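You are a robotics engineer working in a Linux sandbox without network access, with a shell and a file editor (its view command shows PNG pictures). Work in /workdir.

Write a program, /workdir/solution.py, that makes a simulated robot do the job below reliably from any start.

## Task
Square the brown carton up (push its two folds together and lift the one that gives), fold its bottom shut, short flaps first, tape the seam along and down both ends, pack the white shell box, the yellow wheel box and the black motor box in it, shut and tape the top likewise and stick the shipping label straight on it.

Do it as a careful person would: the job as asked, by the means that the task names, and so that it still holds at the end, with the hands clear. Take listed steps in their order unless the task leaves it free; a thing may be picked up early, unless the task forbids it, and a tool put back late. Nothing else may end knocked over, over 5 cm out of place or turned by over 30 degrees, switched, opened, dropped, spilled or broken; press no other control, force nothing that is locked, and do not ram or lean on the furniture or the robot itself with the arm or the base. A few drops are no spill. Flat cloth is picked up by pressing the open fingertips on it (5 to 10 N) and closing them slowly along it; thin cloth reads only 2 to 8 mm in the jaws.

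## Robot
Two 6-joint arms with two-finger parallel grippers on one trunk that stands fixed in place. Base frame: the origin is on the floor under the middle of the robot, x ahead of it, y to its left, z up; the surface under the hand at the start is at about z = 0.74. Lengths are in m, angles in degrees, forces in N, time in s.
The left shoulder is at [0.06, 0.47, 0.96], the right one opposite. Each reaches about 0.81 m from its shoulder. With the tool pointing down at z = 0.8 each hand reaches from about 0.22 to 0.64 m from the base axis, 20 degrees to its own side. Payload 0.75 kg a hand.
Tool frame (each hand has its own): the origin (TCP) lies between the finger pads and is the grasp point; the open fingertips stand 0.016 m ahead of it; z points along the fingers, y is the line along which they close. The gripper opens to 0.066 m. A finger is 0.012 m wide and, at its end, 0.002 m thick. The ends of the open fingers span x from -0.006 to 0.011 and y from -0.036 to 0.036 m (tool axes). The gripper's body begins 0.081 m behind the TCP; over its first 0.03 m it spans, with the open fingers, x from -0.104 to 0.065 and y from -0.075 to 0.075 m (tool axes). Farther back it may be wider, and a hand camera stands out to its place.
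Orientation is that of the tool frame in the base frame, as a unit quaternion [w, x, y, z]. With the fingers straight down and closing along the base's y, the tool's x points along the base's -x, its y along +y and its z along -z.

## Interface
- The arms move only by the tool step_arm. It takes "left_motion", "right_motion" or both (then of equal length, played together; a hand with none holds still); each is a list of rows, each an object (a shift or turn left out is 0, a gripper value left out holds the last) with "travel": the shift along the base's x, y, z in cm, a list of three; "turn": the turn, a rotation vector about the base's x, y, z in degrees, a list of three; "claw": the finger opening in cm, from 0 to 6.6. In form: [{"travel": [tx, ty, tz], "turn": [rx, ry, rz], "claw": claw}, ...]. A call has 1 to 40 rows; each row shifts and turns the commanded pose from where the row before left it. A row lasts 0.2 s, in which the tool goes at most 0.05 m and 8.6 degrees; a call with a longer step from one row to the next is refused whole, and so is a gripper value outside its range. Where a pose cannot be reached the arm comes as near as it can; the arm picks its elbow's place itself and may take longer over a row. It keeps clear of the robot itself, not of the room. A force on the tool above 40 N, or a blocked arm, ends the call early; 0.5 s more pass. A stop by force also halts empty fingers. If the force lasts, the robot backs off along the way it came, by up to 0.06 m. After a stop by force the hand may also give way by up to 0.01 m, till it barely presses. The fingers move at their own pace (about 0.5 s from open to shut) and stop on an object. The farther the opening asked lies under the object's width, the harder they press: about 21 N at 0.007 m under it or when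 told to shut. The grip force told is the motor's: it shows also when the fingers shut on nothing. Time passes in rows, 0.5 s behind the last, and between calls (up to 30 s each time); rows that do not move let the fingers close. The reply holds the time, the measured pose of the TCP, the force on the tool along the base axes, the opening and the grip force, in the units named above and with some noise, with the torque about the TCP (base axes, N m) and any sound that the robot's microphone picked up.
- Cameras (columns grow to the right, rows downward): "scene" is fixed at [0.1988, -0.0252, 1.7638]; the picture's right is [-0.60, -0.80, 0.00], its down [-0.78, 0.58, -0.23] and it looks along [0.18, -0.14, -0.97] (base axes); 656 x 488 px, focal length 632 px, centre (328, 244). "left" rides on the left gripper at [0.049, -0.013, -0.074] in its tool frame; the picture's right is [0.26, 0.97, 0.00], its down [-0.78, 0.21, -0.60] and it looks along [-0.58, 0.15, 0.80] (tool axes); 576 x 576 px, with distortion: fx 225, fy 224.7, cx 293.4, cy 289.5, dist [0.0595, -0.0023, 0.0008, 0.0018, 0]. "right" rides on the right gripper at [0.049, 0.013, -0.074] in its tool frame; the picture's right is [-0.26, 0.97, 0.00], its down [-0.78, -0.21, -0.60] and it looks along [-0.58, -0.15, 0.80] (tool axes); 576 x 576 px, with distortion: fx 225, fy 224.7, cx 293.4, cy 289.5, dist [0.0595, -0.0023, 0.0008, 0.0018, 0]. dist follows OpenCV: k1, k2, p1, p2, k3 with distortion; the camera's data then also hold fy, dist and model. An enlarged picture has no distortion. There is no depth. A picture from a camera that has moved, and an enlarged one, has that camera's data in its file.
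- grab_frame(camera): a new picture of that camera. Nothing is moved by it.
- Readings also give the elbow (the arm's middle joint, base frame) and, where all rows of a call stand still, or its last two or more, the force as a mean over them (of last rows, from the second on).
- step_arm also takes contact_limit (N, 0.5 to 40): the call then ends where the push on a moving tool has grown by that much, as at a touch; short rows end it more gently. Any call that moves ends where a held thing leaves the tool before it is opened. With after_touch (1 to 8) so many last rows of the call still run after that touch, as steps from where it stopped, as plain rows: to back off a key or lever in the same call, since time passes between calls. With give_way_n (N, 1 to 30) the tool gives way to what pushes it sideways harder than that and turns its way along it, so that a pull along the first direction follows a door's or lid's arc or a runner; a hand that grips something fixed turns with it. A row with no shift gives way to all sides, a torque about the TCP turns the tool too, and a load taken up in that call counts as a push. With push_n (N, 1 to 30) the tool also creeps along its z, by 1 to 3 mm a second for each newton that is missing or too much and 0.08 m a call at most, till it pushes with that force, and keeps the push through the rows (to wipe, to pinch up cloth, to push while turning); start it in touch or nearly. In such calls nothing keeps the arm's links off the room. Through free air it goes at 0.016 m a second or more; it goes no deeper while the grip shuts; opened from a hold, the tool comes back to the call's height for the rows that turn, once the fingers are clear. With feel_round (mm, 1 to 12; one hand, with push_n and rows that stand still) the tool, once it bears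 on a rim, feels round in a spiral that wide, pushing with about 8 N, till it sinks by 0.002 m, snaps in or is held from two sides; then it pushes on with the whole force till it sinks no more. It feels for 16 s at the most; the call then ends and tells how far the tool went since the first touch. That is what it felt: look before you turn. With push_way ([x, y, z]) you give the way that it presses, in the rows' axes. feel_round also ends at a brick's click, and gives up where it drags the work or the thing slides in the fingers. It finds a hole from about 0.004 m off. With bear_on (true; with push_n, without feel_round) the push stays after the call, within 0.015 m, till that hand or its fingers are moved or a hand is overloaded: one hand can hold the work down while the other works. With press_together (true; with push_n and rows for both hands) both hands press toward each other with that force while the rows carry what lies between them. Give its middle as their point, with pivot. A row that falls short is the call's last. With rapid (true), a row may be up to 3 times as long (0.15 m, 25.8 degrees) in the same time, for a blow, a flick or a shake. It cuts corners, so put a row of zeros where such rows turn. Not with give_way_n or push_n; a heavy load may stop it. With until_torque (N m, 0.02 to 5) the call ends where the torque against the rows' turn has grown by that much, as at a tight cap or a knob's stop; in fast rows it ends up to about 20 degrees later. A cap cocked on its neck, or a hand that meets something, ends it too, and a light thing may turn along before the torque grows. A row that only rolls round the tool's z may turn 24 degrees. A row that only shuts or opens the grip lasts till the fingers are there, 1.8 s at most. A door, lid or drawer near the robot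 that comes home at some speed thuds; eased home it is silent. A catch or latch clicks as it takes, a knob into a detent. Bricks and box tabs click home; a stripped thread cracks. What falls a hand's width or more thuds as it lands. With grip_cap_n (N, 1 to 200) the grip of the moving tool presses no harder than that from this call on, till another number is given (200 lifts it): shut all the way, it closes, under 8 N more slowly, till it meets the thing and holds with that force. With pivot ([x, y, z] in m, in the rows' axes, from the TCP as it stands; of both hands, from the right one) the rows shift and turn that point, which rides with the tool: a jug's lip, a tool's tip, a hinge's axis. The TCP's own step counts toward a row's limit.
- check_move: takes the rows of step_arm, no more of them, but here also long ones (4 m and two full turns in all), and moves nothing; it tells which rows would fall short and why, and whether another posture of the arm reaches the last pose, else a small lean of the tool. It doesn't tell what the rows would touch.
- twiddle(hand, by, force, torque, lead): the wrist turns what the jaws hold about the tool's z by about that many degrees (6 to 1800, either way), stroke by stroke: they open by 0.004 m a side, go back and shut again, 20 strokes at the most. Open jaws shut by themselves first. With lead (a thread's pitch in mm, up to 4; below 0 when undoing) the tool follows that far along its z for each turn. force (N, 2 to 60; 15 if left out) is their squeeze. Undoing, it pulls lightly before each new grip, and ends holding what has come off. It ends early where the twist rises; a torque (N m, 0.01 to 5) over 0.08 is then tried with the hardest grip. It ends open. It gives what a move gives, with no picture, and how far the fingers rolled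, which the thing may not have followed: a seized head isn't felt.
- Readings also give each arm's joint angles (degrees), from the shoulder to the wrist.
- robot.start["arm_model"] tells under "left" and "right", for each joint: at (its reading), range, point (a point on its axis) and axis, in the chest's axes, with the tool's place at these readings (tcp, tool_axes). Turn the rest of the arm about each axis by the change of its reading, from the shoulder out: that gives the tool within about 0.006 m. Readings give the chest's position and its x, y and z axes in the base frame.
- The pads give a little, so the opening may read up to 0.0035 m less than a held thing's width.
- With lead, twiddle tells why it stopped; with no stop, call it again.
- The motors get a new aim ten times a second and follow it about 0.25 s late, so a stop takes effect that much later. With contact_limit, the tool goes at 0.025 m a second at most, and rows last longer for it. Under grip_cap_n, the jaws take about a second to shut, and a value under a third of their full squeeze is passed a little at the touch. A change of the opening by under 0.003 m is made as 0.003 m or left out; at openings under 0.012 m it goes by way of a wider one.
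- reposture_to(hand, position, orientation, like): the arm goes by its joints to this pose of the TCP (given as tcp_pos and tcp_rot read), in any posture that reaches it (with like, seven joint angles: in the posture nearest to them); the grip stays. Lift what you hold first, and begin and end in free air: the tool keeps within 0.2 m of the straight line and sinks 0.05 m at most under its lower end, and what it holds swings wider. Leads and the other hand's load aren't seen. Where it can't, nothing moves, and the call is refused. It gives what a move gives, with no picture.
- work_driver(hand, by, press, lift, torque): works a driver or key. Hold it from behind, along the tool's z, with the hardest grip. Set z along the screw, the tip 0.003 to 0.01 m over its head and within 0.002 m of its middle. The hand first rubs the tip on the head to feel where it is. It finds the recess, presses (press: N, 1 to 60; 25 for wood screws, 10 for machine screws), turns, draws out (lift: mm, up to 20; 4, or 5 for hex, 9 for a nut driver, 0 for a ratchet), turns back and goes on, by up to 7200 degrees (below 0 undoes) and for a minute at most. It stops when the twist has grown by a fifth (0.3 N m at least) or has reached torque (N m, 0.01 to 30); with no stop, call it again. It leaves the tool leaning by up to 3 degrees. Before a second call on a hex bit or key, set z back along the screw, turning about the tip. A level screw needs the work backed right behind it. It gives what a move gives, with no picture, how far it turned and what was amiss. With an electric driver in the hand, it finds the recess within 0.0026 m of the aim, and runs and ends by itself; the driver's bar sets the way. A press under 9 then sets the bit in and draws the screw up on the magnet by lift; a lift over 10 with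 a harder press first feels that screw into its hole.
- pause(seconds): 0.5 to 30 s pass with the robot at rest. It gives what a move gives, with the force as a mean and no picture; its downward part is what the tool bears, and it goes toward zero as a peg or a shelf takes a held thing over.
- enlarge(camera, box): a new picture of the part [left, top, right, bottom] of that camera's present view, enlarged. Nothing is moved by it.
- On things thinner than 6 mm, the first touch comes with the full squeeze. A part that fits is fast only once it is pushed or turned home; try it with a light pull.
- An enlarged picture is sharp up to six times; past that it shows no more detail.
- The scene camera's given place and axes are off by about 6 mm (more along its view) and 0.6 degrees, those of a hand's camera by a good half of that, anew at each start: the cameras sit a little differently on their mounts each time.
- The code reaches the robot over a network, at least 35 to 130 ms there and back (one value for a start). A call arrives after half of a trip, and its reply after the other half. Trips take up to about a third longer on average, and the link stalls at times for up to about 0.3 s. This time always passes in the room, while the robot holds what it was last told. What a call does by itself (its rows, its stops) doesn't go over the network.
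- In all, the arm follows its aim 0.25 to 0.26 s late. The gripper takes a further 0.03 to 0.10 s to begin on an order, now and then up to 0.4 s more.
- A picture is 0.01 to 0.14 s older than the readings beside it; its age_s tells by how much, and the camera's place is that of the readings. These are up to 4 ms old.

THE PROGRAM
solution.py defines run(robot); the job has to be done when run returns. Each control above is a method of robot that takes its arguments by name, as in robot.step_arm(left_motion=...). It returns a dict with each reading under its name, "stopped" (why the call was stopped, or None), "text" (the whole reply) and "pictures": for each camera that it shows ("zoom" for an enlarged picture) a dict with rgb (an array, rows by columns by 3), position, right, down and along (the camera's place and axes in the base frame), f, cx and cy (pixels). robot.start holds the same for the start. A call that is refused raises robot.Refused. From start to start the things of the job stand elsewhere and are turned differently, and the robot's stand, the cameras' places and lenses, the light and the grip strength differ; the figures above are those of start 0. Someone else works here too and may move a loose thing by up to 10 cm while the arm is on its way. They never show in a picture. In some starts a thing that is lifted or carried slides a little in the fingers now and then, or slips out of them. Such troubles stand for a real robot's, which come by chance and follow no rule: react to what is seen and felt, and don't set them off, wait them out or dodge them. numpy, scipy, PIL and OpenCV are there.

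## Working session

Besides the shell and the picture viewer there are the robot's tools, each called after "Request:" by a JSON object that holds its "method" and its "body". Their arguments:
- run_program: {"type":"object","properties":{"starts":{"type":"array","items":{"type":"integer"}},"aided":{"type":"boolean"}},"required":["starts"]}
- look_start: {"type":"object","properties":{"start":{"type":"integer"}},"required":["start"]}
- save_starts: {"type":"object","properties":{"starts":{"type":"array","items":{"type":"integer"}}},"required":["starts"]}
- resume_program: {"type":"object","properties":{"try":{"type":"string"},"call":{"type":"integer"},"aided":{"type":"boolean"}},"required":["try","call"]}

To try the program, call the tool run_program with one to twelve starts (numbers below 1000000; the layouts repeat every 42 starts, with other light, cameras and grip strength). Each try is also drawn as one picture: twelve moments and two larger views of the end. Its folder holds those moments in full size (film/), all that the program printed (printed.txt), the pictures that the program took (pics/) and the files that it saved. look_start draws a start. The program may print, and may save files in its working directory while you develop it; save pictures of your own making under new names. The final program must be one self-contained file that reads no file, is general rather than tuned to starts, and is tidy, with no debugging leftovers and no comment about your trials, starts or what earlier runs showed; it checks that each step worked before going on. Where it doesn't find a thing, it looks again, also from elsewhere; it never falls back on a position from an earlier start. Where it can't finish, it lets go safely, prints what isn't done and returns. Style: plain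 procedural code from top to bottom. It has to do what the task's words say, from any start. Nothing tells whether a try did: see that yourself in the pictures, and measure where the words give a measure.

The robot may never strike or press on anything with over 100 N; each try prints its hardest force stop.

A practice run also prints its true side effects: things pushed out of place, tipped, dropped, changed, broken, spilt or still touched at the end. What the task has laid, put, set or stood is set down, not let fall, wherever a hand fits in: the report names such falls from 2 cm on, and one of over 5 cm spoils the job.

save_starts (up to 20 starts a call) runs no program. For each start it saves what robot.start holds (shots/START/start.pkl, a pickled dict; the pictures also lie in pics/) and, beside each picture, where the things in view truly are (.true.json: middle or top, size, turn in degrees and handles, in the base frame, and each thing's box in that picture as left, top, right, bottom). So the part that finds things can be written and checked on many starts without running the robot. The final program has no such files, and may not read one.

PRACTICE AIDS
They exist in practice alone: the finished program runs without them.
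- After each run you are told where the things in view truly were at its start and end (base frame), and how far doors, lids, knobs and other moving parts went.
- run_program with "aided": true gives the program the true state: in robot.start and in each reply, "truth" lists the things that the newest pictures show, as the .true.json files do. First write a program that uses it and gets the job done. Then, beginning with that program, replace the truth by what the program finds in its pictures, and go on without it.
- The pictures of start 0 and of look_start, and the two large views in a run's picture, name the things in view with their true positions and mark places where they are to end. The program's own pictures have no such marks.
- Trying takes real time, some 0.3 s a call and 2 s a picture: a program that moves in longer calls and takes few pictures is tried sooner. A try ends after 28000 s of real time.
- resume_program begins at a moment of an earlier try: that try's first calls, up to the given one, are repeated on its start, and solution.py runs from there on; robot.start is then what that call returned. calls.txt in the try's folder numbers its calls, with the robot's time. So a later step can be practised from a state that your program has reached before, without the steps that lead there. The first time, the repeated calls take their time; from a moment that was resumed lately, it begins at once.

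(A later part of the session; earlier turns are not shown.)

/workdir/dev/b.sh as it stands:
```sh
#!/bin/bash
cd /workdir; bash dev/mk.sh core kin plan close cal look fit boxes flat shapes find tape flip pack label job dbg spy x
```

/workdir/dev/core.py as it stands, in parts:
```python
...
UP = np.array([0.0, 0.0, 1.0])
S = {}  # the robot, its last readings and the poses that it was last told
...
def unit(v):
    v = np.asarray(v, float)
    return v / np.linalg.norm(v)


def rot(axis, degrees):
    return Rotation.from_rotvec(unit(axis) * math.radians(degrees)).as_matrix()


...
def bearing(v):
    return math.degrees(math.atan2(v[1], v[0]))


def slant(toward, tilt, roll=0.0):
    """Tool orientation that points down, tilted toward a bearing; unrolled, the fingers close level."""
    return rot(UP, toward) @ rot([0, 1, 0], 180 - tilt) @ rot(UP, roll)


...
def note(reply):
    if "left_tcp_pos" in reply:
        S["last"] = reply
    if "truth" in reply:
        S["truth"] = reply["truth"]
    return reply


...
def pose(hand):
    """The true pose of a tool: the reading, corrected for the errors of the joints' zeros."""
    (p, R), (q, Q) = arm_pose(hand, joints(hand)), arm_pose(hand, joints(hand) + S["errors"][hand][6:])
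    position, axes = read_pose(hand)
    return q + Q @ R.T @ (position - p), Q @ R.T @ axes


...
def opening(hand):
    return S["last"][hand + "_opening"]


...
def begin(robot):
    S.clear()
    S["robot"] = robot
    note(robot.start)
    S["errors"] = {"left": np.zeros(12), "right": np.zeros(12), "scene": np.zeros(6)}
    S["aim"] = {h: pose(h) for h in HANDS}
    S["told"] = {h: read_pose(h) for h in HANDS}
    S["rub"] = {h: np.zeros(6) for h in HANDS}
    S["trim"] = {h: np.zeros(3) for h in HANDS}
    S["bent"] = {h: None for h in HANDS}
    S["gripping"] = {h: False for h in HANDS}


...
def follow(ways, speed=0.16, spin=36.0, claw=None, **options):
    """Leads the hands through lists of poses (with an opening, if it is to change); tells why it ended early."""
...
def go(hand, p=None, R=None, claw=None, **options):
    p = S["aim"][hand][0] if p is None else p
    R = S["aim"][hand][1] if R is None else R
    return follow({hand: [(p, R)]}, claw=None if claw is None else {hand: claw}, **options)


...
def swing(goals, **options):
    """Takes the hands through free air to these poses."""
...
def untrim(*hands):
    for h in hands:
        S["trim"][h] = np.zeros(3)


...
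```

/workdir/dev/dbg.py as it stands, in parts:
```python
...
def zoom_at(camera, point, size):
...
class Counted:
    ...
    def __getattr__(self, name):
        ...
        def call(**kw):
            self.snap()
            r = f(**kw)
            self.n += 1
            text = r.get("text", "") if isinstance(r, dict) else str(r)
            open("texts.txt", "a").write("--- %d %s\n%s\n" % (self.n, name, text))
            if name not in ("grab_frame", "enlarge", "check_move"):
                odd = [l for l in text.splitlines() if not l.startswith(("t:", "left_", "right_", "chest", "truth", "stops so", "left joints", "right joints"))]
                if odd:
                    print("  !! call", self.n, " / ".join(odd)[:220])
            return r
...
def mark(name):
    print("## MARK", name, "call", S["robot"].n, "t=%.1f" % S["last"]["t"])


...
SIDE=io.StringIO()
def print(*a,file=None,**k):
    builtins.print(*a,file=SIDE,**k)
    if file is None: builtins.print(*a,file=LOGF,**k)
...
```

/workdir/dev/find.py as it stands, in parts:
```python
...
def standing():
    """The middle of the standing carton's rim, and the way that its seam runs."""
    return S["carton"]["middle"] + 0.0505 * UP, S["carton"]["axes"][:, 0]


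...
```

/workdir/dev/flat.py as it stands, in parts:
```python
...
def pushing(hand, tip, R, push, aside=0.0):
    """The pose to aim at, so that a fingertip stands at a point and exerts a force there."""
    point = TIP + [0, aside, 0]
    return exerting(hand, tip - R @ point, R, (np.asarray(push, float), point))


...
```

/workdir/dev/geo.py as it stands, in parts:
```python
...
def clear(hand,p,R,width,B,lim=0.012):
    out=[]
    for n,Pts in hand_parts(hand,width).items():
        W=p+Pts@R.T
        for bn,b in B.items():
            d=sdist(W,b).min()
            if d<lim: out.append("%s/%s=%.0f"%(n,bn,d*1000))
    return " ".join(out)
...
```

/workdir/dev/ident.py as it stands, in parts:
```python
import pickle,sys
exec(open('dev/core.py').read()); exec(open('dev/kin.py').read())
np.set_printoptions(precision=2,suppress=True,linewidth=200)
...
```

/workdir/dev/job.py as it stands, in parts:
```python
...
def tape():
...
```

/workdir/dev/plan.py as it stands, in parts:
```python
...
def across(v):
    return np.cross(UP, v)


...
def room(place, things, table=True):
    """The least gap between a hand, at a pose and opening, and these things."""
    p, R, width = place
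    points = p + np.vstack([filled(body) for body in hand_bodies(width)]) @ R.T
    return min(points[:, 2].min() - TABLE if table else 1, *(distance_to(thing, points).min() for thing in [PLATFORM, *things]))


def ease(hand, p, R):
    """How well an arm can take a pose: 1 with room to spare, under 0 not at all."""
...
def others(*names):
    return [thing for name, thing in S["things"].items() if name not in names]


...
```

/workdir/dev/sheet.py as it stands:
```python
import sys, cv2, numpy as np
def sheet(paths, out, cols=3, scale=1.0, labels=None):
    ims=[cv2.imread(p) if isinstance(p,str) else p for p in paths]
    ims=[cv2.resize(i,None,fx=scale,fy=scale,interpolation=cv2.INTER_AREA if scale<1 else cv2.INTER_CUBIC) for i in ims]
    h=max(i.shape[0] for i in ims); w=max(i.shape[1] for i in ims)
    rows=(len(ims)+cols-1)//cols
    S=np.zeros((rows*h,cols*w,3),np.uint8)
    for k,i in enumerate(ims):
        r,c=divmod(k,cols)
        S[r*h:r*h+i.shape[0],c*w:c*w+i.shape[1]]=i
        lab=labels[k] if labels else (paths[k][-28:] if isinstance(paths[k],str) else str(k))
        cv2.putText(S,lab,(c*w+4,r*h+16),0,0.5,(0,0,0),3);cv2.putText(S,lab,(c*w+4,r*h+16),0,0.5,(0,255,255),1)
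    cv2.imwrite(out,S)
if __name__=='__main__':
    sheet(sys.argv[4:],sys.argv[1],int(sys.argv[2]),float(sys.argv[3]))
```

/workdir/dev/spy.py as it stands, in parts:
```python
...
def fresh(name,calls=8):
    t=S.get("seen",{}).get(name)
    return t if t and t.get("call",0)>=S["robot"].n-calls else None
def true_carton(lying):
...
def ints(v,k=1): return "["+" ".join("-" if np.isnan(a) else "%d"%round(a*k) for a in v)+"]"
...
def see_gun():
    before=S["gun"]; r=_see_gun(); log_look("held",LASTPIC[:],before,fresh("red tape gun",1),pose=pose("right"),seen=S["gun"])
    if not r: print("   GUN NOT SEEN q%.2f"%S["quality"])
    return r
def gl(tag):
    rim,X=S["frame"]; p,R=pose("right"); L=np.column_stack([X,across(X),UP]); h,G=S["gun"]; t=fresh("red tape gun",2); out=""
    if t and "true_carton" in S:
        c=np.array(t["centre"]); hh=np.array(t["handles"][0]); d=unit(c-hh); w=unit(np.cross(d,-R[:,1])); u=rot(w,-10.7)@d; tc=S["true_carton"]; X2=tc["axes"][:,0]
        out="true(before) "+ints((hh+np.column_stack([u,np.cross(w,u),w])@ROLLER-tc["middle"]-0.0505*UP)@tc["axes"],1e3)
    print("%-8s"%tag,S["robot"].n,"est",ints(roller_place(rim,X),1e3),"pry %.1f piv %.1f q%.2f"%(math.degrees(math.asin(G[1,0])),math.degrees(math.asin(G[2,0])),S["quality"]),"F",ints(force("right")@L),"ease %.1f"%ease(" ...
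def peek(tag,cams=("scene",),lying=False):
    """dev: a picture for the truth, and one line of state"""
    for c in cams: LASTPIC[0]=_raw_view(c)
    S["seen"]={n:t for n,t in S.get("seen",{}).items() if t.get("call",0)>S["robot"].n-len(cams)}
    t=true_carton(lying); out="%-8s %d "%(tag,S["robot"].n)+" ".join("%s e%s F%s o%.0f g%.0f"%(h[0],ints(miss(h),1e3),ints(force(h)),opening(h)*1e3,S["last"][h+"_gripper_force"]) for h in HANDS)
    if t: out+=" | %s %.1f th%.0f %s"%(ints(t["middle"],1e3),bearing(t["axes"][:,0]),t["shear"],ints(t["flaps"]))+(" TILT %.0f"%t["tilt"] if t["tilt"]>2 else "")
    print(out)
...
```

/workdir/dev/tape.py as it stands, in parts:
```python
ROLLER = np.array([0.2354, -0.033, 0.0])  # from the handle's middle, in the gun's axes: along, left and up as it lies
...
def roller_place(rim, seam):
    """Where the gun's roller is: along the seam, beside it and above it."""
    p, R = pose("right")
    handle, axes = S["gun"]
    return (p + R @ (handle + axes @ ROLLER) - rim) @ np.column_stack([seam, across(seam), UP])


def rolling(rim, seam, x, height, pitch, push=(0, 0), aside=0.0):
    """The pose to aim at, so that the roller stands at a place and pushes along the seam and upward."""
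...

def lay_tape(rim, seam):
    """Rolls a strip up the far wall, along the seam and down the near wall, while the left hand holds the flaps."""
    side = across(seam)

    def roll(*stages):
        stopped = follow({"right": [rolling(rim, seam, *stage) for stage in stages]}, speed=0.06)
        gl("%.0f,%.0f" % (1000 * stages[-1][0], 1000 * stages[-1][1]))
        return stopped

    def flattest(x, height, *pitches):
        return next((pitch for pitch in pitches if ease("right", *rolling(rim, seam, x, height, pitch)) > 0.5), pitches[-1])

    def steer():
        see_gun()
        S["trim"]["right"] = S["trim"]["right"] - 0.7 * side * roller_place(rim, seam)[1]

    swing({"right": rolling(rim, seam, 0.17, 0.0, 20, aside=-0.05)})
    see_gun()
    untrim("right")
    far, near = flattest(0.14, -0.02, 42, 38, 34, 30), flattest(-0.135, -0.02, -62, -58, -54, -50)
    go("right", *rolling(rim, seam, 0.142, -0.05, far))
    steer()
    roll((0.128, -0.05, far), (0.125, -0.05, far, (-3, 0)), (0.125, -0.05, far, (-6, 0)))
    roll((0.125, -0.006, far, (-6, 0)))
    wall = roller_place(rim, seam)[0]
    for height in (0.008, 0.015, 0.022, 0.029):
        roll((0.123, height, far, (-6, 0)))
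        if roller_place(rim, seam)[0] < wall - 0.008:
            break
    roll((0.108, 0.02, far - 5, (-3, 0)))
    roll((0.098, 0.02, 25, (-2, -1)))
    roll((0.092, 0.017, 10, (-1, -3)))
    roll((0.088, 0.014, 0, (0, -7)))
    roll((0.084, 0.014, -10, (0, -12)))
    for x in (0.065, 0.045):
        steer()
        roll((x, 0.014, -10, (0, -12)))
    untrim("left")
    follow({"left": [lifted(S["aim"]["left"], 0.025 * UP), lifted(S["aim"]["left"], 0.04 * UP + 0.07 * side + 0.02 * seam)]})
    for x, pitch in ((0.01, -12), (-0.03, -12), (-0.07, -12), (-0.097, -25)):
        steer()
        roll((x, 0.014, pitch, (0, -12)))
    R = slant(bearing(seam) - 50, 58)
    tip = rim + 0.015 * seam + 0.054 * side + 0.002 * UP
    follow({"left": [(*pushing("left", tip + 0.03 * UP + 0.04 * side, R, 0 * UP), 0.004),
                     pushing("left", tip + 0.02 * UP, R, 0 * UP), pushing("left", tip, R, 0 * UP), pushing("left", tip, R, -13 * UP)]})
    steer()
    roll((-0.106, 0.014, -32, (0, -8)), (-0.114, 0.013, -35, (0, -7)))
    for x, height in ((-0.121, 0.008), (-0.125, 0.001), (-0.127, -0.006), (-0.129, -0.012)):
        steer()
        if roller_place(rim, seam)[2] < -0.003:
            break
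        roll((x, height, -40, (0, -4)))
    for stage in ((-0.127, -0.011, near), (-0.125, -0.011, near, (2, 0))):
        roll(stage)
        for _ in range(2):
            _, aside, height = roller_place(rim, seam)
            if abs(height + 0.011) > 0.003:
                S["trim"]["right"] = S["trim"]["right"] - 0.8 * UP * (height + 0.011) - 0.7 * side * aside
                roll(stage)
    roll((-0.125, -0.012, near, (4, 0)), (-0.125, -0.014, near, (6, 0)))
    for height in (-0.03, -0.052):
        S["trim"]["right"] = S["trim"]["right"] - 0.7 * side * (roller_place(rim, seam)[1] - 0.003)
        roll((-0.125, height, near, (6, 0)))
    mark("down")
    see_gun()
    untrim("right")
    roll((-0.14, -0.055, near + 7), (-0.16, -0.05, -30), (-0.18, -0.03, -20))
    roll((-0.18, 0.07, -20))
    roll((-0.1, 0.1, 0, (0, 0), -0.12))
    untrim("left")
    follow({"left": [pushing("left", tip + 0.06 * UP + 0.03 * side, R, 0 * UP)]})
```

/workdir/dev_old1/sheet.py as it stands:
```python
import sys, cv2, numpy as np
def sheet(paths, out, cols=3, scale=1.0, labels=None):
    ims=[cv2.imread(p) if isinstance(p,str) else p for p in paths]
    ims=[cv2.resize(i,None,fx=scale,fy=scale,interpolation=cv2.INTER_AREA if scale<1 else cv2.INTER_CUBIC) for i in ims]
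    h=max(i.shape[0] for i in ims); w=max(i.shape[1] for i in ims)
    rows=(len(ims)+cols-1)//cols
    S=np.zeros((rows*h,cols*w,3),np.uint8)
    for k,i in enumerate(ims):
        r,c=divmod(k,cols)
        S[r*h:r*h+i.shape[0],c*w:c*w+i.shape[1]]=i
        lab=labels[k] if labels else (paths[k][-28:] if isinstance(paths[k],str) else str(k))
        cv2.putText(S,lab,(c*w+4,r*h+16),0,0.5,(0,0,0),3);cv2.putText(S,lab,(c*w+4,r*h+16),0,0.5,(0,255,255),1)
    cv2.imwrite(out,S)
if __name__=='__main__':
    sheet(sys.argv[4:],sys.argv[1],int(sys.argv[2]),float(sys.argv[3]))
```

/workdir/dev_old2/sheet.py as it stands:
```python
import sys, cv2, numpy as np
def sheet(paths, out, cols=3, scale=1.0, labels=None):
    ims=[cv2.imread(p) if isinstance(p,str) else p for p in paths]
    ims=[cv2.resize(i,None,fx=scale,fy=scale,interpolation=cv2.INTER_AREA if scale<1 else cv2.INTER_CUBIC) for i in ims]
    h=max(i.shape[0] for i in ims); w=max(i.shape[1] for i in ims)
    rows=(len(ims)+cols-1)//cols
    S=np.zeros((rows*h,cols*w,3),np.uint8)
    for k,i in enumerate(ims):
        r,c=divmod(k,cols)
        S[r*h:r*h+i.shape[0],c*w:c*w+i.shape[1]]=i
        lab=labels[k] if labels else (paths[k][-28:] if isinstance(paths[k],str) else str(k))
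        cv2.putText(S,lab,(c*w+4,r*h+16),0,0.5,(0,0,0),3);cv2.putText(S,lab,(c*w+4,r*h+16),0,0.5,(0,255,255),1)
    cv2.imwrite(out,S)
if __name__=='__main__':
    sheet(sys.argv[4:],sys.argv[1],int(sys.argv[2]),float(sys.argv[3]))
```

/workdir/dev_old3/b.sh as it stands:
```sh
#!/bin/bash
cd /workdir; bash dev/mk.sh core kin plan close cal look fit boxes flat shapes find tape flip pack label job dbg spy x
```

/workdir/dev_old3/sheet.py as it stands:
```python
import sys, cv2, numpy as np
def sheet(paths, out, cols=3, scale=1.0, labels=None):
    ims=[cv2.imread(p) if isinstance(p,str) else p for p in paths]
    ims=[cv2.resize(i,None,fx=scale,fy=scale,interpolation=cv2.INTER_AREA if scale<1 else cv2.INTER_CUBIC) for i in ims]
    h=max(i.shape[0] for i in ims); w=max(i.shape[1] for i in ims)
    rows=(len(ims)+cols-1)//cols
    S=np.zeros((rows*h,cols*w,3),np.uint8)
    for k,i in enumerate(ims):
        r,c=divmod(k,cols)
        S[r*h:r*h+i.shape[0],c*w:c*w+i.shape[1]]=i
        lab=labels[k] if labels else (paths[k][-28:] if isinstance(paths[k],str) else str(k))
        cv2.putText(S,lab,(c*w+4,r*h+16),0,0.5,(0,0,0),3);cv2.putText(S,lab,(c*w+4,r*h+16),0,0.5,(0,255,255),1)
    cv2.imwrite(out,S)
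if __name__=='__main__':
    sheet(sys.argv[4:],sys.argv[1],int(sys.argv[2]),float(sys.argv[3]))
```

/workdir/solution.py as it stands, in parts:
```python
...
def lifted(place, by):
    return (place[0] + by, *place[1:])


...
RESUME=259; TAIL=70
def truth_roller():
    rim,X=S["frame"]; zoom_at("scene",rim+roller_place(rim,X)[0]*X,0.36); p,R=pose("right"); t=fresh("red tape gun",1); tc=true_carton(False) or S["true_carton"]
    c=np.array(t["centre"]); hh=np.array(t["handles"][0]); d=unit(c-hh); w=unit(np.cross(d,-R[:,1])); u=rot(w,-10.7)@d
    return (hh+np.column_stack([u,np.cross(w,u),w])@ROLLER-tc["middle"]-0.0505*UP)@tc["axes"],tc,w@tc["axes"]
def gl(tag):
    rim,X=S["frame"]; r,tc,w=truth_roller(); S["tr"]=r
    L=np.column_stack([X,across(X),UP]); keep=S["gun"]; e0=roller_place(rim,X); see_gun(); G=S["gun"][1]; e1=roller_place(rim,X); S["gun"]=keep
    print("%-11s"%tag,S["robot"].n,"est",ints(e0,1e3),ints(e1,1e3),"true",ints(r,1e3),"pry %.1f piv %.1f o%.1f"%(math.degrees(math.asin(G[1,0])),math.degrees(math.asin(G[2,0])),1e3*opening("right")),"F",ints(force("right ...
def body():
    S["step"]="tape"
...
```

```bash
cd /workdir && python3 - <<'E'
s=open('dev/tape.py').read()
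i=s.index("def lay_tape")
s=s[:i]+'''def lay_tape(rim, seam):
    """Rolls a strip up the far wall, along the seam and down the near wall, while the left hand holds the carton."""
    side = across(seam)

    def roll(*stages, speed=0.06):
        S["heard"].clear()
        follow({"right": [rolling(rim, seam, *stage) for stage in stages]}, speed=speed)
        gl("%.0f,%.0f" % (1000 * stages[-1][0], 1000 * stages[-1][1]) + ",%.0f" % max(np.abs(stages[-1][3] if len(stages[-1]) > 3 else [0])))
        return "rip" in S["heard"]

    def flattest(x, *pitches):
        return max(pitches, key=lambda pitch: min(0.25, ease("right", *rolling(rim, seam, x, -0.03, pitch))))

    def steer(aside=0.0, height=None):
        see_gun()
        _, y, z = roller_place(rim, seam)
        S["trim"]["right"] = S["trim"]["right"] - 0.7 * (y - aside) * side - (0 if height is None else 0.8 * (z - height)) * UP

    def press(x, height, pitch, least):
        """Presses the roller on a wall harder and harder till tape is heard to come off; tells how hard."""
        for push in range(least, 12):
            if roll((x, height, pitch, (-np.sign(x) * push, 0)), speed=0.03):
                break
        return push

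    swing({"right": rolling(rim, seam, 0.17, 0.0, 20, aside=-0.05)})
    see_gun()
    untrim("right")
    far, near = flattest(0.14, 56, 52, 48, 44, 40, 36), flattest(-0.135, -70, -66, -62, -58)
    print(far, near)
    go("right", *rolling(rim, seam, 0.145, -0.035, far))
    for x in (0.138, 0.13):
        steer(0.0, -0.035)
        roll((x, -0.035, far))
    push = press(0.125, -0.038, far, 2)
    press(0.125, -0.022, far, push + 1)
    press(0.125, -0.008, far, push + 1)
    wall = roller_place(rim, seam)[0]
    for height in (0.003, 0.01, 0.017, 0.024):
        roll((0.123, height, far - 8, (-4, 0)))
        if roller_place(rim, seam)[0] < wall - 0.008:
            break
    untrim("right")
    roll((0.108, 0.02, 35, (-3, 0)), (0.1, 0.02, 25, (-2, -1)), (0.096, 0.017, 10, (-1, -3)))
    steer()
    roll((0.094, 0.014, 0, (0, -7)), (0.09, 0.014, -10, (0, -12)))
    for x in (0.068, 0.045):
        steer()
        roll((x, 0.014, -10, (0, -12)))
    untrim("left")
    follow({"left": [lifted(S["aim"]["left"], 0.025 * UP), lifted(S["aim"]["left"], 0.04 * UP + 0.07 * side + 0.02 * seam)]})
    for x, pitch, push in ((0.01, -12, -12), (-0.03, -12, -12), (-0.062, -12, -12), (-0.085, -25, -9)):
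        steer()
        roll((x, 0.014, pitch, (0, push)))
    R = slant(bearing(seam) - 50, 58)
    tip = rim + 0.02 * seam + 0.054 * side + 0.002 * UP
    follow({"left": [(*pushing("left", tip + 0.03 * UP + 0.04 * side, R, 0 * UP), 0.004),
                     pushing("left", tip + 0.02 * UP, R, 0 * UP), pushing("left", tip, R, 0 * UP), pushing("left", tip, R, -15 * UP)]})
    steer()
    roll((-0.098, 0.014, -28, (0, -9)), (-0.11, 0.013, -35, (0, -7)))
    roll((-0.121, 0.008, -40, (0, -4)), (-0.127, -0.004, -50, (0, -2)), (-0.129, -0.012, near))
    for _ in range(2):
        steer(0.003, -0.012)
        roll((-0.128, -0.012, near))
    push = press(-0.125, -0.018, near, 2)
    press(-0.125, -0.034, near, push)
    press(-0.125, -0.05, near, push)
    mark("down")
    untrim("right")
    roll((-0.14, -0.05, near + 7), (-0.16, -0.045, -30), (-0.18, -0.03, -20))
    see_gun()
    roll((-0.18, 0.07, -20), (-0.1, 0.1, 0, (0, 0), -0.12))
    untrim("left")
    follow({"left": [pushing("left", tip + 0.06 * UP + 0.03 * side, R, 0 * UP)]})
'''
open('dev/tape.py','w').write(s)
s=open('dev/core.py').read()
s=s.replace('''    if "truth" in reply:
        S["truth"]''','''    S["heard"].update(re.findall(r"\\w+", "".join(re.findall(r"heard:.*", reply.get("text", "")))))
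    if "truth" in reply:
        S["truth"]''')
s=s.replace('''    S["robot"] = robot
    note''','''    S["robot"], S["heard"] = robot, set()
    note''')
open('dev/core.py','w').write(s)
s=open('dev/spy.py').read()
i=s.index("def gl(tag)"); j=s.index("def peek(")
s=s[:i]+'''def truth_roller():
    rim,X=S["frame"]; zoom_at("scene",rim+roller_place(rim,X)[0]*X,0.36); p,R=pose("right"); t=fresh("red tape gun",1); tc=true_carton(False) or S.get("true_carton")
    if not t or not tc: return np.full(3,np.nan),S["carton"],np.full(3,np.nan)
    c=np.array(t["centre"]); hh=np.array(t["handles"][0]); d=unit(c-hh); w=unit(np.cross(d,-R[:,1])); u=rot(w,-10.7)@d
    return (hh+np.column_stack([u,np.cross(w,u),w])@ROLLER-tc["middle"]-0.0505*UP)@tc["axes"],tc,w@tc["axes"]
def gl(tag):
    rim,X=S["frame"]; r,tc,w=truth_roller(); L=np.column_stack([X,across(X),UP]); G=S["gun"][1]
    print("%-11s"%tag,S["robot"].n,"est",ints(roller_place(rim,X),1e3),"true",ints(r,1e3),"o%.1f"%(1e3*opening("right")),"M",ints([np.dot(S["last"]["right_torque"],L[:,1])],100),"c",ints((tc["middle"]+0.0505*UP-rim)@tc["axes"],1e3)," ".join(S["heard"]),file=None if globals().get("GL") else SIDE)
'''+s[j:]
open('dev/spy.py','w').write(s)
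s=open('dev/dbg.py').read()
s=s.replace('"left joints", "right joints"))]','"left joints", "right joints","heard: rip"))]')
open('dev/dbg.py','w').write(s)
E
cat > dev/x.py <<'E'
RESUME=213; TAIL=70; GL=1
def body():
    S["step"]="tape"
    rim,seam=S["frame"]=standing()
    lay_tape(rim,seam)
    zoom_at("scene",rim,0.36)
E
bash dev/b.sh
```

```text
(no output)
```

Request:
{"method": "resume_program", "body": {"try": "101_start29", "call": 213, "aided": true}}

```text
start 29: the program ran to its end; ended at 491 s after 124 calls; force stops 0; side effects: parcel gun is still touched; sold shell is still touched; sold wheels is still touched; sold motor is still touched; picture: runs/116_start29/film.png
truly, at the start (base frame, m): brown carton middle [0.477, -0.157, 0.742], turned -87.0 degrees; white shell box middle [0.557, 0.024, 0.774], turned 0.0 degrees; brown carton inside top [0.433, -0.159, 0.818], turned -87.0 degrees; yellow wheel box middle [0.453, 0.149, 0.755], turned 3.0 degrees; black motor box middle [0.334, 0.099, 0.758], turned -61.0 degrees; shipping label middle [0.576, 0.149, 0.815], turned -87.0 degrees; brown carton front bottom flap middle [0.389, -0.161, 0.742], turned to 0.0 degrees (shut 90.0, open 0.0); brown carton back bottom flap middle [0.395, -0.311, 0.751], turned to 0.0 degrees (shut 90.0, open 0.0); brown carton left bottom flap middle [0.391, -0.126, 0.748], turned to 0.0 degrees (shut 90.0, open 0.0); brown carton back wall middle [0.484, -0.307, 0.751], turned to 178.0 degrees (shut 90.0, open 0.0); brown carton left wall middle [0.476, -0.122, 0.748], turned to 2.0 degrees (shut 90.0, open 0.0); brown carton front top flap middle [0.566, -0.153, 0.742], turned to 0.0 degrees (shut 90.0, open 0.0); brown carton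 back top flap middle [0.573, -0.303, 0.751], turned to 0.0 degrees (shut 90.0, open 0.0); brown carton left top flap middle [0.561, -0.118, 0.748], turned to 0.0 degrees (shut 90.0, open 0.0); label feeder middle [0.614, 0.151, 0.777], turned -87.0 degrees; red tape gun middle [0.489, -0.549, 0.769], turned 7.0 degrees
truly, at the end (base frame, m): brown carton middle [0.411, -0.111, 0.866], turned 125.0 degrees; brown carton inside top [0.348, -0.155, 0.911], turned 125.0 degrees; black motor box middle [0.006, -0.062, 0.851], turned -90.0 degrees; shipping label middle [0.576, 0.149, 0.815], turned -87.0 degrees; brown carton front bottom flap middle [0.386, -0.128, 0.94], turned to 52.5 degrees (shut 90.0, open 0.0); red tape gun middle [0.218, -0.199, 1.17], turned 179.0 degrees; brown carton left bottom flap middle [0.39, -0.219, 0.914], turned to 88.7 degrees (shut 90.0, open 0.0); brown carton right bottom flap middle [0.309, -0.096, 0.914], turned to 88.7 degrees (shut 90.0, open 0.0); brown carton back bottom flap middle [0.313, -0.186, 0.94], turned to 52.8 degrees (shut 90.0, open 0.0); brown carton left wall middle [0.413, -0.249, 0.866], turned to 92.2 degrees (shut 90.0, open 0.0); brown carton right wall middle [0.286, -0.065, 0.866], turned to 92.2 degrees (shut 90.0, open 0.0); brown carton back wall middle [0.288, -0.203, 0.866], turned to 87.8 degrees (shut 90.0, open 0.0); brown carton front top flap middle [0.411, -0.111, 0.778], turned to 0.3 degrees (shut 90.0, open 0.0); brown carton right top flap middle [0.286, -0.065, 0.782], turned to 0.0 degrees (shut 90.0, open 0.0); label feeder middle [0.614, 0.151, 0.777], turned -87.0 degrees; carton leaflet middle [0.793, -0.074, 0.873], turned -91.0 degrees
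truly, parts that move: brown carton front bottom flap turns from 90 (shut) to 0 (open) degrees: 0 at the start, 0 to 90.3 on the way, 52.5 at the end; brown carton back bottom flap turns from 90 (shut) to 0 (open) degrees: 0 at the start, 0 to 90.3 on the way, 52.8 at the end; brown carton left bottom flap turns from 90 (shut) to 0 (open) degrees: 0 at the start, 0 to 90 on the way, 88.7 at the end; brown carton back wall turns from 90 (shut) to 0 (open) degrees: 178 at the start, 87.6 to 178 on the way, 87.8 at the end; brown carton left wall turns from 90 (shut) to 0 (open) degrees: 2 at the start, 2 to 92.4 on the way, 92.2 at the end; brown carton front top flap turns from 90 (shut) to 0 (open) degrees: 0 at the start, -1 to 1.5 on the way, 0.3 at the end; brown carton back top flap turns from 90 (shut) to 0 (open) degrees: 0 at the start, 0 to 0 on the way, 0 at the end; brown carton left top flap turns from 90 (shut) to 0 (open) degrees: 0 at the start, 0 to 0 on the way, -0 at the end
266 est [105 0 27] true [120 -15 13] o22.6 M [-24] c [-2 2 2] 
123,17,4    268 est [105 0 34] true [120 -17 19] o22.6 M [-25] c [-2 2 2] 
123,24,4    270 est [106 1 41] true [120 -15 27] o22.6 M [-23] c [-2 2 3] 
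96,17,3     272 est [97 1 20] true [112 -16 17] o22.6 M [15] c [-2 2 2] 
   GUN NOT SEEN q0.10
90,14,12    275 est [101 -9 6] true [117 -24 11] o22.6 M [-32] c [-2 2 2] 
   GUN NOT SEEN q0.15
68,14,12    278 est [77 -1 10] true [90 -19 15] o22.6 M [-10] c [-1 3 2] 
   GUN NOT SEEN q0.15
45,14,12    281 est [50 -1 9] true [64 -21 15] o22.6 M [2] c [-1 3 2] 
   GUN NOT SEEN q0.14
10,14,12    285 est [9 -1 8] true [25 -22 15] o22.6 M [8] c [-4 3 1] 
  !! call 287 heard: snap
-30,14,12   288 est [-33 21 11] true [-64 -15 23] o22.1 M [8] c [-4 3 1] snap heard
   GUN NOT SEEN q0.25
-62,14,12   291 est [-65 5 5] true [-86 -28 12] o21.9 M [26] c [-14 -2 6] 
   GUN NOT SEEN q0.20
-85,14,9    294 est [-107 4 4] true [-131 -46 6] o21.9 M [22] c [-11 5 4] 
   GUN NOT SEEN q0.07
-110,13,7   298 est [-136 1 -1] true [-157 -56 -1] o21.9 M [37] c [-15 2 1] 
-129,-12,0  300 est [-127 10 4] true [-142 -48 -19] o21.9 M [45] c [-15 2 1] 
   GUN NOT SEEN q0.24
-128,-12,0  303 est [-127 6 -6] true [-142 -51 -29] o21.9 M [19] c [-15 2 1] 
   GUN NOT SEEN q0.19
-128,-12,0  306 est [-126 4 -14] true [-140 -54 -36] o21.9 M [19] c [-15 2 1] 
-125,-18,2  308 est [-115 3 -18] true [-129 -52 -41] o21.9 M [31] c [-15 2 1] 
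-125,-18,3  310 est [-112 3 -14] true [-128 -57 -39] o21.9 M [45] c [-15 2 1] 
-125,-18,4  312 est [-111 3 -12] true [-127 -60 -36] o21.9 M [67] c [-15 2 1] 
-125,-18,5  314 est [-106 3 -7] true [-128 -65 -34] o22.1 M [68] c [-13 2 1] 
-125,-18,6  316 est [-104 3 -3] true [-127 -67 -30] o22.1 M [75] c [-12 3 1] 
-125,-18,7  318 est [-99 3 2] true [-128 -76 -28] o22.3 M [77] c [-12 3 1] 
-125,-18,8  320 est [-94 2 7] true [-130 -81 -25] o22.6 M [72] c [-12 3 1] 
-125,-18,9  322 est [-91 2 12] true [-129 -82 -24] o23.1 M [74] c [-12 2 1] 
-125,-18,10 324 est [-86 1 15] true [-129 -82 -23] o23.6 M [80] c [-11 2 1] 
-125,-18,11 326 est [-82 1 19] true [-131 -81 -22] o23.7 M [78] c [-10 0 1] 
-125,-34,11 328 est [-79 2 15] true [-132 -86 -27] o23.7 M [47] c [-9 0 1] 
-125,-50,11 330 est [-77 0 -2] true [-135 -91 -44] o23.7 M [42] c [-9 0 1] 
## MARK down call 330 t=479.2
-180,-30,0  332 est [-177 4 -22] true [-203 -44 -20] o22.1 M [0] c [-9 0 1] 
   GUN NOT SEEN q0.17
-100,100,0  335 est [-99 -118 110] true [-110 -153 122] o21.7 M [-5] c [-9 0 1] 
## END call 337
```

```bash
cd /workdir && head -32 runs/116_start29/log.txt; python3 dev/sheet.py dev/out/a.png 3 0.6 $(ls runs/116_start29/pics/*_right.png | sed -n '3,8p')
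```

```text
restored 112 call 213
56 -66
138,-35,0   221 est [138 2 -35] true [137 4 -31] o21.7 M [-17] c [0 1 1] 
130,-35,0   224 est [130 1 -38] true [129 3 -31] o21.7 M [-17] c [0 1 1] 
125,-38,2   226 est [125 2 -35] true [126 3 -33] o21.9 M [-43] c [0 1 1] heard rip
125,-22,3   228 est [123 0 -18] true [125 -1 -19] o22.1 M [-74] c [0 1 1] 
125,-22,4   230 est [122 -1 -14] true [125 -1 -17] o22.1 M [-83] c [0 1 1] 
125,-22,5   232 est [121 -1 -12] true [125 1 -17] o22.2 M [-88] c [0 1 1] 
125,-22,6   234 est [118 -1 -6] true [125 -1 -18] o22.6 M [-85] c [0 1 1] 
125,-22,7   236 est [118 -1 -5] true [125 0 -19] o22.6 M [-112] c [0 1 1] 
125,-22,8   238 est [117 -1 -3] true [125 -1 -18] o22.9 M [-121] c [0 1 1] 
125,-22,9   240 est [116 0 0] true [125 0 -18] o23.1 M [-133] c [0 0 1] 
125,-22,10  242 est [113 0 4] true [124 2 -14] o23.1 M [-136] c [-3 -1 3] 
125,-22,11  244 est [111 0 7] true [124 2 -13] o23.1 M [-153] c [-4 -1 3] heard rip
125,-8,3    246 est [117 1 5] true [127 -1 -11] o22.6 M [-20] c [-3 1 3] 
125,-8,4    248 est [114 0 7] true [125 -5 -7] o22.6 M [-38] c [-3 1 3] 
125,-8,5    250 est [114 -1 7] true [125 -3 -9] o22.5 M [-50] c [-3 1 3] 
125,-8,6    252 est [114 -1 7] true [125 -4 -8] o22.5 M [-88] c [-3 1 3] 
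125,-8,7    254 est [114 -2 8] true [125 -4 -8] o22.5 M [-106] c [-3 1 3] 
125,-8,8    256 est [113 -2 12] true [125 -4 -5] o22.6 M [-108] c [-3 1 3] 
125,-8,9    258 est [112 -2 14] true [123 -5 -2] o22.8 M [-121] c [-3 0 3] 
125,-8,10   260 est [110 -2 19] true [124 -5 0] o22.9 M [-126] c [-4 0 3] 
125,-8,11   262 est [109 0 23] true [115 -11 12] o23.2 M [-95] c [-3 0 3] 
123,3,4     264 est [106 1 22] true [120 -15 8] o22.6 M [2] c [-2 2 2] 
123,10,4    266 est [105 0 27] true [120 -15 13] o22.6 M [-24] c [-2 2 2] 
123,17,4    268 est [105 0 34] true [120 -17 19] o22.6 M [-25] c [-2 2 2] 
123,24,4    270 est [106 1 41] true [120 -15 27] o22.6 M [-23] c [-2 2 3] 
96,17,3     272 est [97 1 20] true [112 -16 17] o22.6 M [15] c [-2 2 2] 
   GUN NOT SEEN q0.10
90,14,12    275 est [101 -9 6] true [117 -24 11] o22.6 M [-32] c [-2 2 2] 
   GUN NOT SEEN q0.15
68,14,12    278 est [77 -1 10] true [90 -19 15] o22.6 M [-10] c [-1 3 2] 
```

View /workdir/dev/out/a.png

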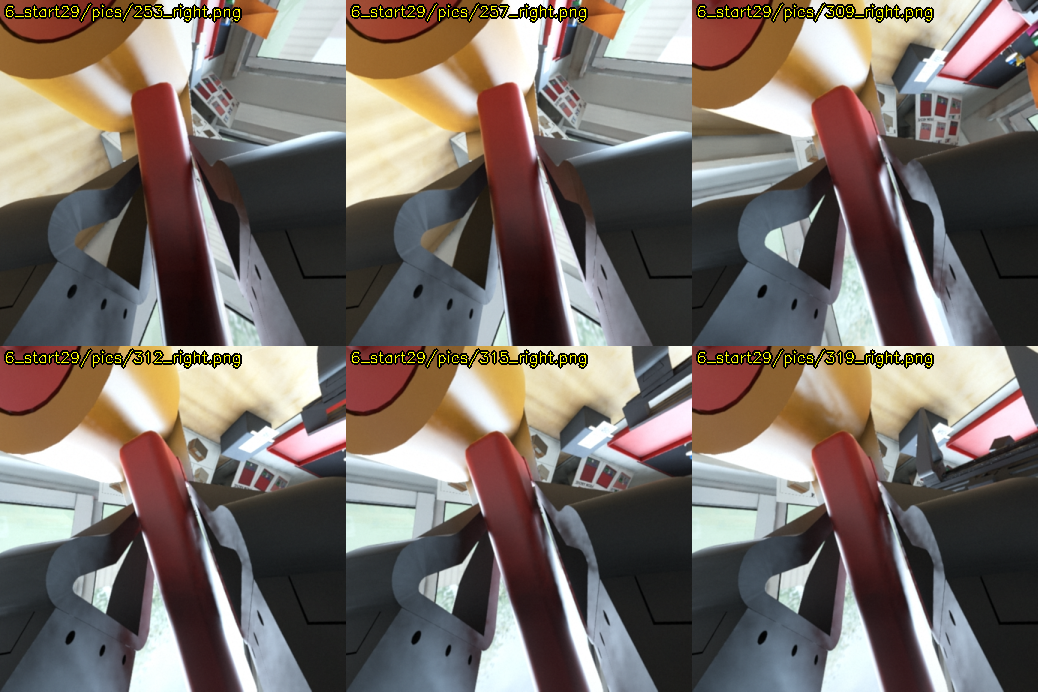

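```bash
cd /workdir && python3 - <<'E'
s=open('dev/tape.py').read()
i=s.index("    def flattest"); j=s.index("    wall = roller_place")
s=s[:i]+'''    def flattest(x, pitches):
        places = [rolling(rim, seam, x, -0.05, pitch) for pitch in pitches]
        return next((pitch for pitch, (p, R) in zip(pitches, places) if ease("right", p, R) > 0.25
                     and room((p, R, snug), others("gun", "roll")) > 0.012), pitches[-1])

    def steer(aside=0.0, height=None):
        see_gun()
        _, y, z = roller_place(rim, seam)
        S["trim"]["right"] = S["trim"]["right"] - 0.7 * (y - aside) * side - (0 if height is None else 0.8 * (z - height)) * UP

    def press(x, height, pitch, push):
        """Presses the roller on a wall harder and harder, till tape is heard to come off or the jaws give; tells how hard."""
        while not roll((x, height, pitch, (-np.sign(x) * push, 0), 0.001 * push * (x < 0)), speed=0.03):
            if opening("right") > snug + 0.0008 or push > 10:
                break
            push += 1
        return push

    snug = opening("right")
    swing({"right": rolling(rim, seam, 0.17, 0.0, 20, aside=-0.05)})
    see_gun()
    untrim("right")
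    far, near = flattest(0.14, range(50, 33, -4)), flattest(-0.13, range(-78, -55, 2))
    print(far, near)
    go("right", *rolling(rim, seam, 0.145, -0.048, far))
    for x in (0.138, 0.13):
        steer(-0.002, -0.048)
        roll((x, -0.048, far))
    push = press(0.125, -0.012, far, press(0.125, -0.048, far, 2) + 1)
'''+s[j:]
i=s.index("    for height in (0.003"); j=s.index('    untrim("right")\n    roll((0.108')
s=s[:i]+'''    for height in (0.0, 0.008, 0.015, 0.022):
        roll((0.123, height, far - 4, (1 - push, 0)))
        if roller_place(rim, seam)[0] < wall - 0.008:
            break
'''+s[j:]
i=s.index("    for _ in range(2):\n        steer(0.003"); j=s.index('    mark("down")')
s=s[:i]+'''    for _ in range(2):
        steer(0.0, -0.02)
        roll((-0.128, -0.02, near))
    press(-0.125, -0.054, near, press(-0.125, -0.027, near, 2))
'''+s[j:]
s=s.replace("(-0.129, -0.012, near))","(-0.129, -0.02, near))")
open('dev/tape.py','w').write(s)
s=open('dev/spy.py').read()
s=s.replace('" ".join(S["heard"])','" ".join(S["heard"]-{"heard"})')
open('dev/spy.py','w').write(s)
E
sed -i 's/TAIL=70/TAIL=2/' dev/x.py; bash dev/b.sh; grep -h "right_opening\|right_gripper_force" runs/077_start2/texts.txt | paste - - | sed -n '35,42p'
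```

```text
right_opening: 0.0219	right_gripper_force: 32.9
right_opening: 0.0219	right_gripper_force: 32.8
right_opening: 0.0219	right_gripper_force: 32.8
right_opening: 0.0219	right_gripper_force: 32.9
right_opening: 0.0219	right_gripper_force: 33.1
right_opening: 0.022	right_gripper_force: 14.0
right_opening: 0.022	right_gripper_force: 13.2
right_opening: 0.0448	right_gripper_force: 0.1
```

Request:
{"method": "resume_program", "body": {"try": "101_start29", "call": 213, "aided": true}}

```text
start 29: the program ran to its end; ended at 472 s after 77 calls; force stops 0; side effects: parcel gun is still touched; sold shell is still touched; sold wheels is still touched; sold motor is still touched; picture: runs/117_start29/film.png
truly, at the start (base frame, m): brown carton middle [0.477, -0.157, 0.742], turned -87.0 degrees; white shell box middle [0.557, 0.024, 0.774], turned 0.0 degrees; brown carton inside top [0.433, -0.159, 0.818], turned -87.0 degrees; yellow wheel box middle [0.453, 0.149, 0.755], turned 3.0 degrees; black motor box middle [0.334, 0.099, 0.758], turned -61.0 degrees; shipping label middle [0.576, 0.149, 0.815], turned -87.0 degrees; brown carton front bottom flap middle [0.389, -0.161, 0.742], turned to 0.0 degrees (shut 90.0, open 0.0); brown carton back bottom flap middle [0.395, -0.311, 0.751], turned to 0.0 degrees (shut 90.0, open 0.0); brown carton left bottom flap middle [0.391, -0.126, 0.748], turned to 0.0 degrees (shut 90.0, open 0.0); brown carton back wall middle [0.484, -0.307, 0.751], turned to 178.0 degrees (shut 90.0, open 0.0); brown carton left wall middle [0.476, -0.122, 0.748], turned to 2.0 degrees (shut 90.0, open 0.0); brown carton front top flap middle [0.566, -0.153, 0.742], turned to 0.0 degrees (shut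 90.0, open 0.0); brown carton back top flap middle [0.573, -0.303, 0.751], turned to 0.0 degrees (shut 90.0, open 0.0); brown carton left top flap middle [0.561, -0.118, 0.748], turned to 0.0 degrees (shut 90.0, open 0.0); label feeder middle [0.614, 0.151, 0.777], turned -87.0 degrees; red tape gun middle [0.489, -0.549, 0.769], turned 7.0 degrees
truly, at the end (base frame, m): brown carton middle [0.416, -0.115, 0.866], turned 129.0 degrees; brown carton inside top [0.357, -0.163, 0.911], turned 129.0 degrees; black motor box middle [0.006, -0.062, 0.851], turned -90.0 degrees; shipping label middle [0.576, 0.149, 0.815], turned -87.0 degrees; red tape gun middle [0.232, -0.195, 1.166], turned 98.0 degrees; brown carton front bottom flap middle [0.387, -0.139, 0.918], turned to 88.5 degrees (shut 90.0, open 0.0); brown carton left bottom flap middle [0.403, -0.22, 0.913], turned to 89.7 degrees (shut 90.0, open 0.0); brown carton right bottom flap middle [0.311, -0.106, 0.913], turned to 89.7 degrees (shut 90.0, open 0.0); brown carton back bottom flap middle [0.327, -0.187, 0.917], turned to 89.9 degrees (shut 90.0, open 0.0); brown carton left wall middle [0.427, -0.25, 0.866], turned to 90.0 degrees (shut 90.0, open 0.0); brown carton right wall middle [0.286, -0.076, 0.866], turned to 90.0 degrees (shut 90.0, open 0.0); brown carton back wall middle [0.297, -0.211, 0.866], turned to 90.0 degrees (shut 90.0, open 0.0); brown carton front top flap middle [0.416, -0.115, 0.778], turned to 0.1 degrees (shut 90.0, open 0.0); brown carton right top flap middle [0.287, -0.076, 0.782], turned to 0.1 degrees (shut 90.0, open 0.0); label feeder middle [0.614, 0.151, 0.777], turned -87.0 degrees; carton leaflet middle [0.793, -0.074, 0.873], turned -91.0 degrees
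truly, parts that move: brown carton front bottom flap turns from 90 (shut) to 0 (open) degrees: 0 at the start, 0 to 88.5 on the way, 88.5 at the end; brown carton back bottom flap turns from 90 (shut) to 0 (open) degrees: 0 at the start, 0 to 90.3 on the way, 89.9 at the end; brown carton left bottom flap turns from 90 (shut) to 0 (open) degrees: 0 at the start, 0 to 90 on the way, 89.7 at the end; brown carton back wall turns from 90 (shut) to 0 (open) degrees: 178 at the start, 90 to 178 on the way, 90 at the end; brown carton left wall turns from 90 (shut) to 0 (open) degrees: 2 at the start, 2 to 90 on the way, 90 at the end; brown carton front top flap turns from 90 (shut) to 0 (open) degrees: 0 at the start, -1 to 0.3 on the way, 0.1 at the end; brown carton back top flap turns from 90 (shut) to 0 (open) degrees: 0 at the start, 0 to 0 on the way, 0 at the end; brown carton left top flap turns from 90 (shut) to 0 (open) degrees: 0 at the start, 0 to 0 on the way, -0 at the end
-100,100,0  288 est [-99 -115 110] true [-113 -113 111] o22.1 M [-2] c [0 3 1] snap
## END call 290
```

```bash
cd /workdir && cat runs/117_start29/log.txt
```

```text
restored 116 call 213
50 -72
138,-48,0   222 est [138 0 -48] true [136 2 -42] o21.7 M [-11] c [0 1 1] 
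130,-48,0   225 est [130 -1 -51] true [129 0 -45] o21.7 M [-13] c [0 1 1] 
125,-48,2   227 est [125 0 -45] true [126 2 -43] o21.9 M [-47] c [0 1 1] rip
125,-12,3   229 est [122 -2 -7] true [125 -1 -9] o22.1 M [-71] c [0 1 1] 
125,-12,4   231 est [120 -1 -4] true [125 1 -10] o22.1 M [-87] c [0 1 1] rip
123,0,3     233 est [117 1 10] true [123 1 5] o22.2 M [-30] c [0 1 1] 
123,8,3     235 est [110 -1 20] true [114 -1 15] o22.2 M [-23] c [0 1 1] rip
96,17,3     237 est [97 1 20] true [100 4 19] o22.1 M [12] c [0 1 1] 
90,14,12    240 est [94 -4 13] true [82 0 16] o21.9 M [8] c [0 1 1] rip
68,14,12    243 est [75 -2 13] true [65 2 16] o21.9 M [-6] c [0 1 1] rip
45,14,12    246 est [51 -1 13] true [41 2 16] o21.9 M [2] c [0 1 1] rip
10,14,12    250 est [9 0 13] true [0 2 16] o21.9 M [5] c [0 3 1] rip
-30,14,12   253 est [-29 0 13] true [-39 3 16] o21.9 M [7] c [0 3 1] rip
-62,14,12   256 est [-62 2 13] true [-71 2 16] o21.9 M [8] c [0 3 1] rip
-85,14,9    259 est [-106 2 12] true [-107 7 8] o21.9 M [8] c [-10 -2 6] rip
-110,13,7   263 est [-136 3 0] true [-148 4 0] o21.9 M [37] c [0 3 1] 
-129,-20,0  265 est [-129 10 -5] true [-140 13 -13] o21.7 M [47] c [0 3 1] 
-128,-20,0  268 est [-129 4 -12] true [-133 5 -16] o21.7 M [38] c [0 3 1] 
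-128,-20,0  271 est [-128 1 -15] true [-131 1 -16] o21.7 M [35] c [0 3 1] 
-125,-27,2  273 est [-122 1 -23] true [-126 -2 -26] o21.9 M [37] c [0 3 1] 
-125,-27,3  275 est [-121 2 -21] true [-126 -3 -28] o21.9 M [66] c [0 3 1] 
-125,-27,4  277 est [-119 3 -18] true [-126 -5 -26] o22.1 M [77] c [0 3 1] 
-125,-27,5  279 est [-116 3 -13] true [-126 -10 -28] o22.3 M [75] c [0 3 1] 
-125,-27,6  281 est [-113 5 -10] true [-128 -15 -30] o22.6 M [73] c [0 3 1] 
-125,-54,6  283 est [-112 4 -28] true [-128 -20 -49] o22.6 M [54] c [0 3 1] rip
## MARK down call 283 t=460.3
-180,-30,0  285 est [-179 4 -22] true [-204 -19 -24] o22.5 M [4] c [0 3 1] 
   GUN NOT SEEN q0.23
  !! call 287 heard: snap
-100,100,0  288 est [-99 -115 110] true [-113 -113 111] o22.1 M [-2] c [0 3 1] snap
## END call 290
```

```bash
cd /workdir && python3 dev/sheet.py dev/out/a.png 2 0.9 $(ls runs/117_start29/pics/*zoom.png | tail -3 | sed -n '1p;3p')
```

```text
(no output)
```

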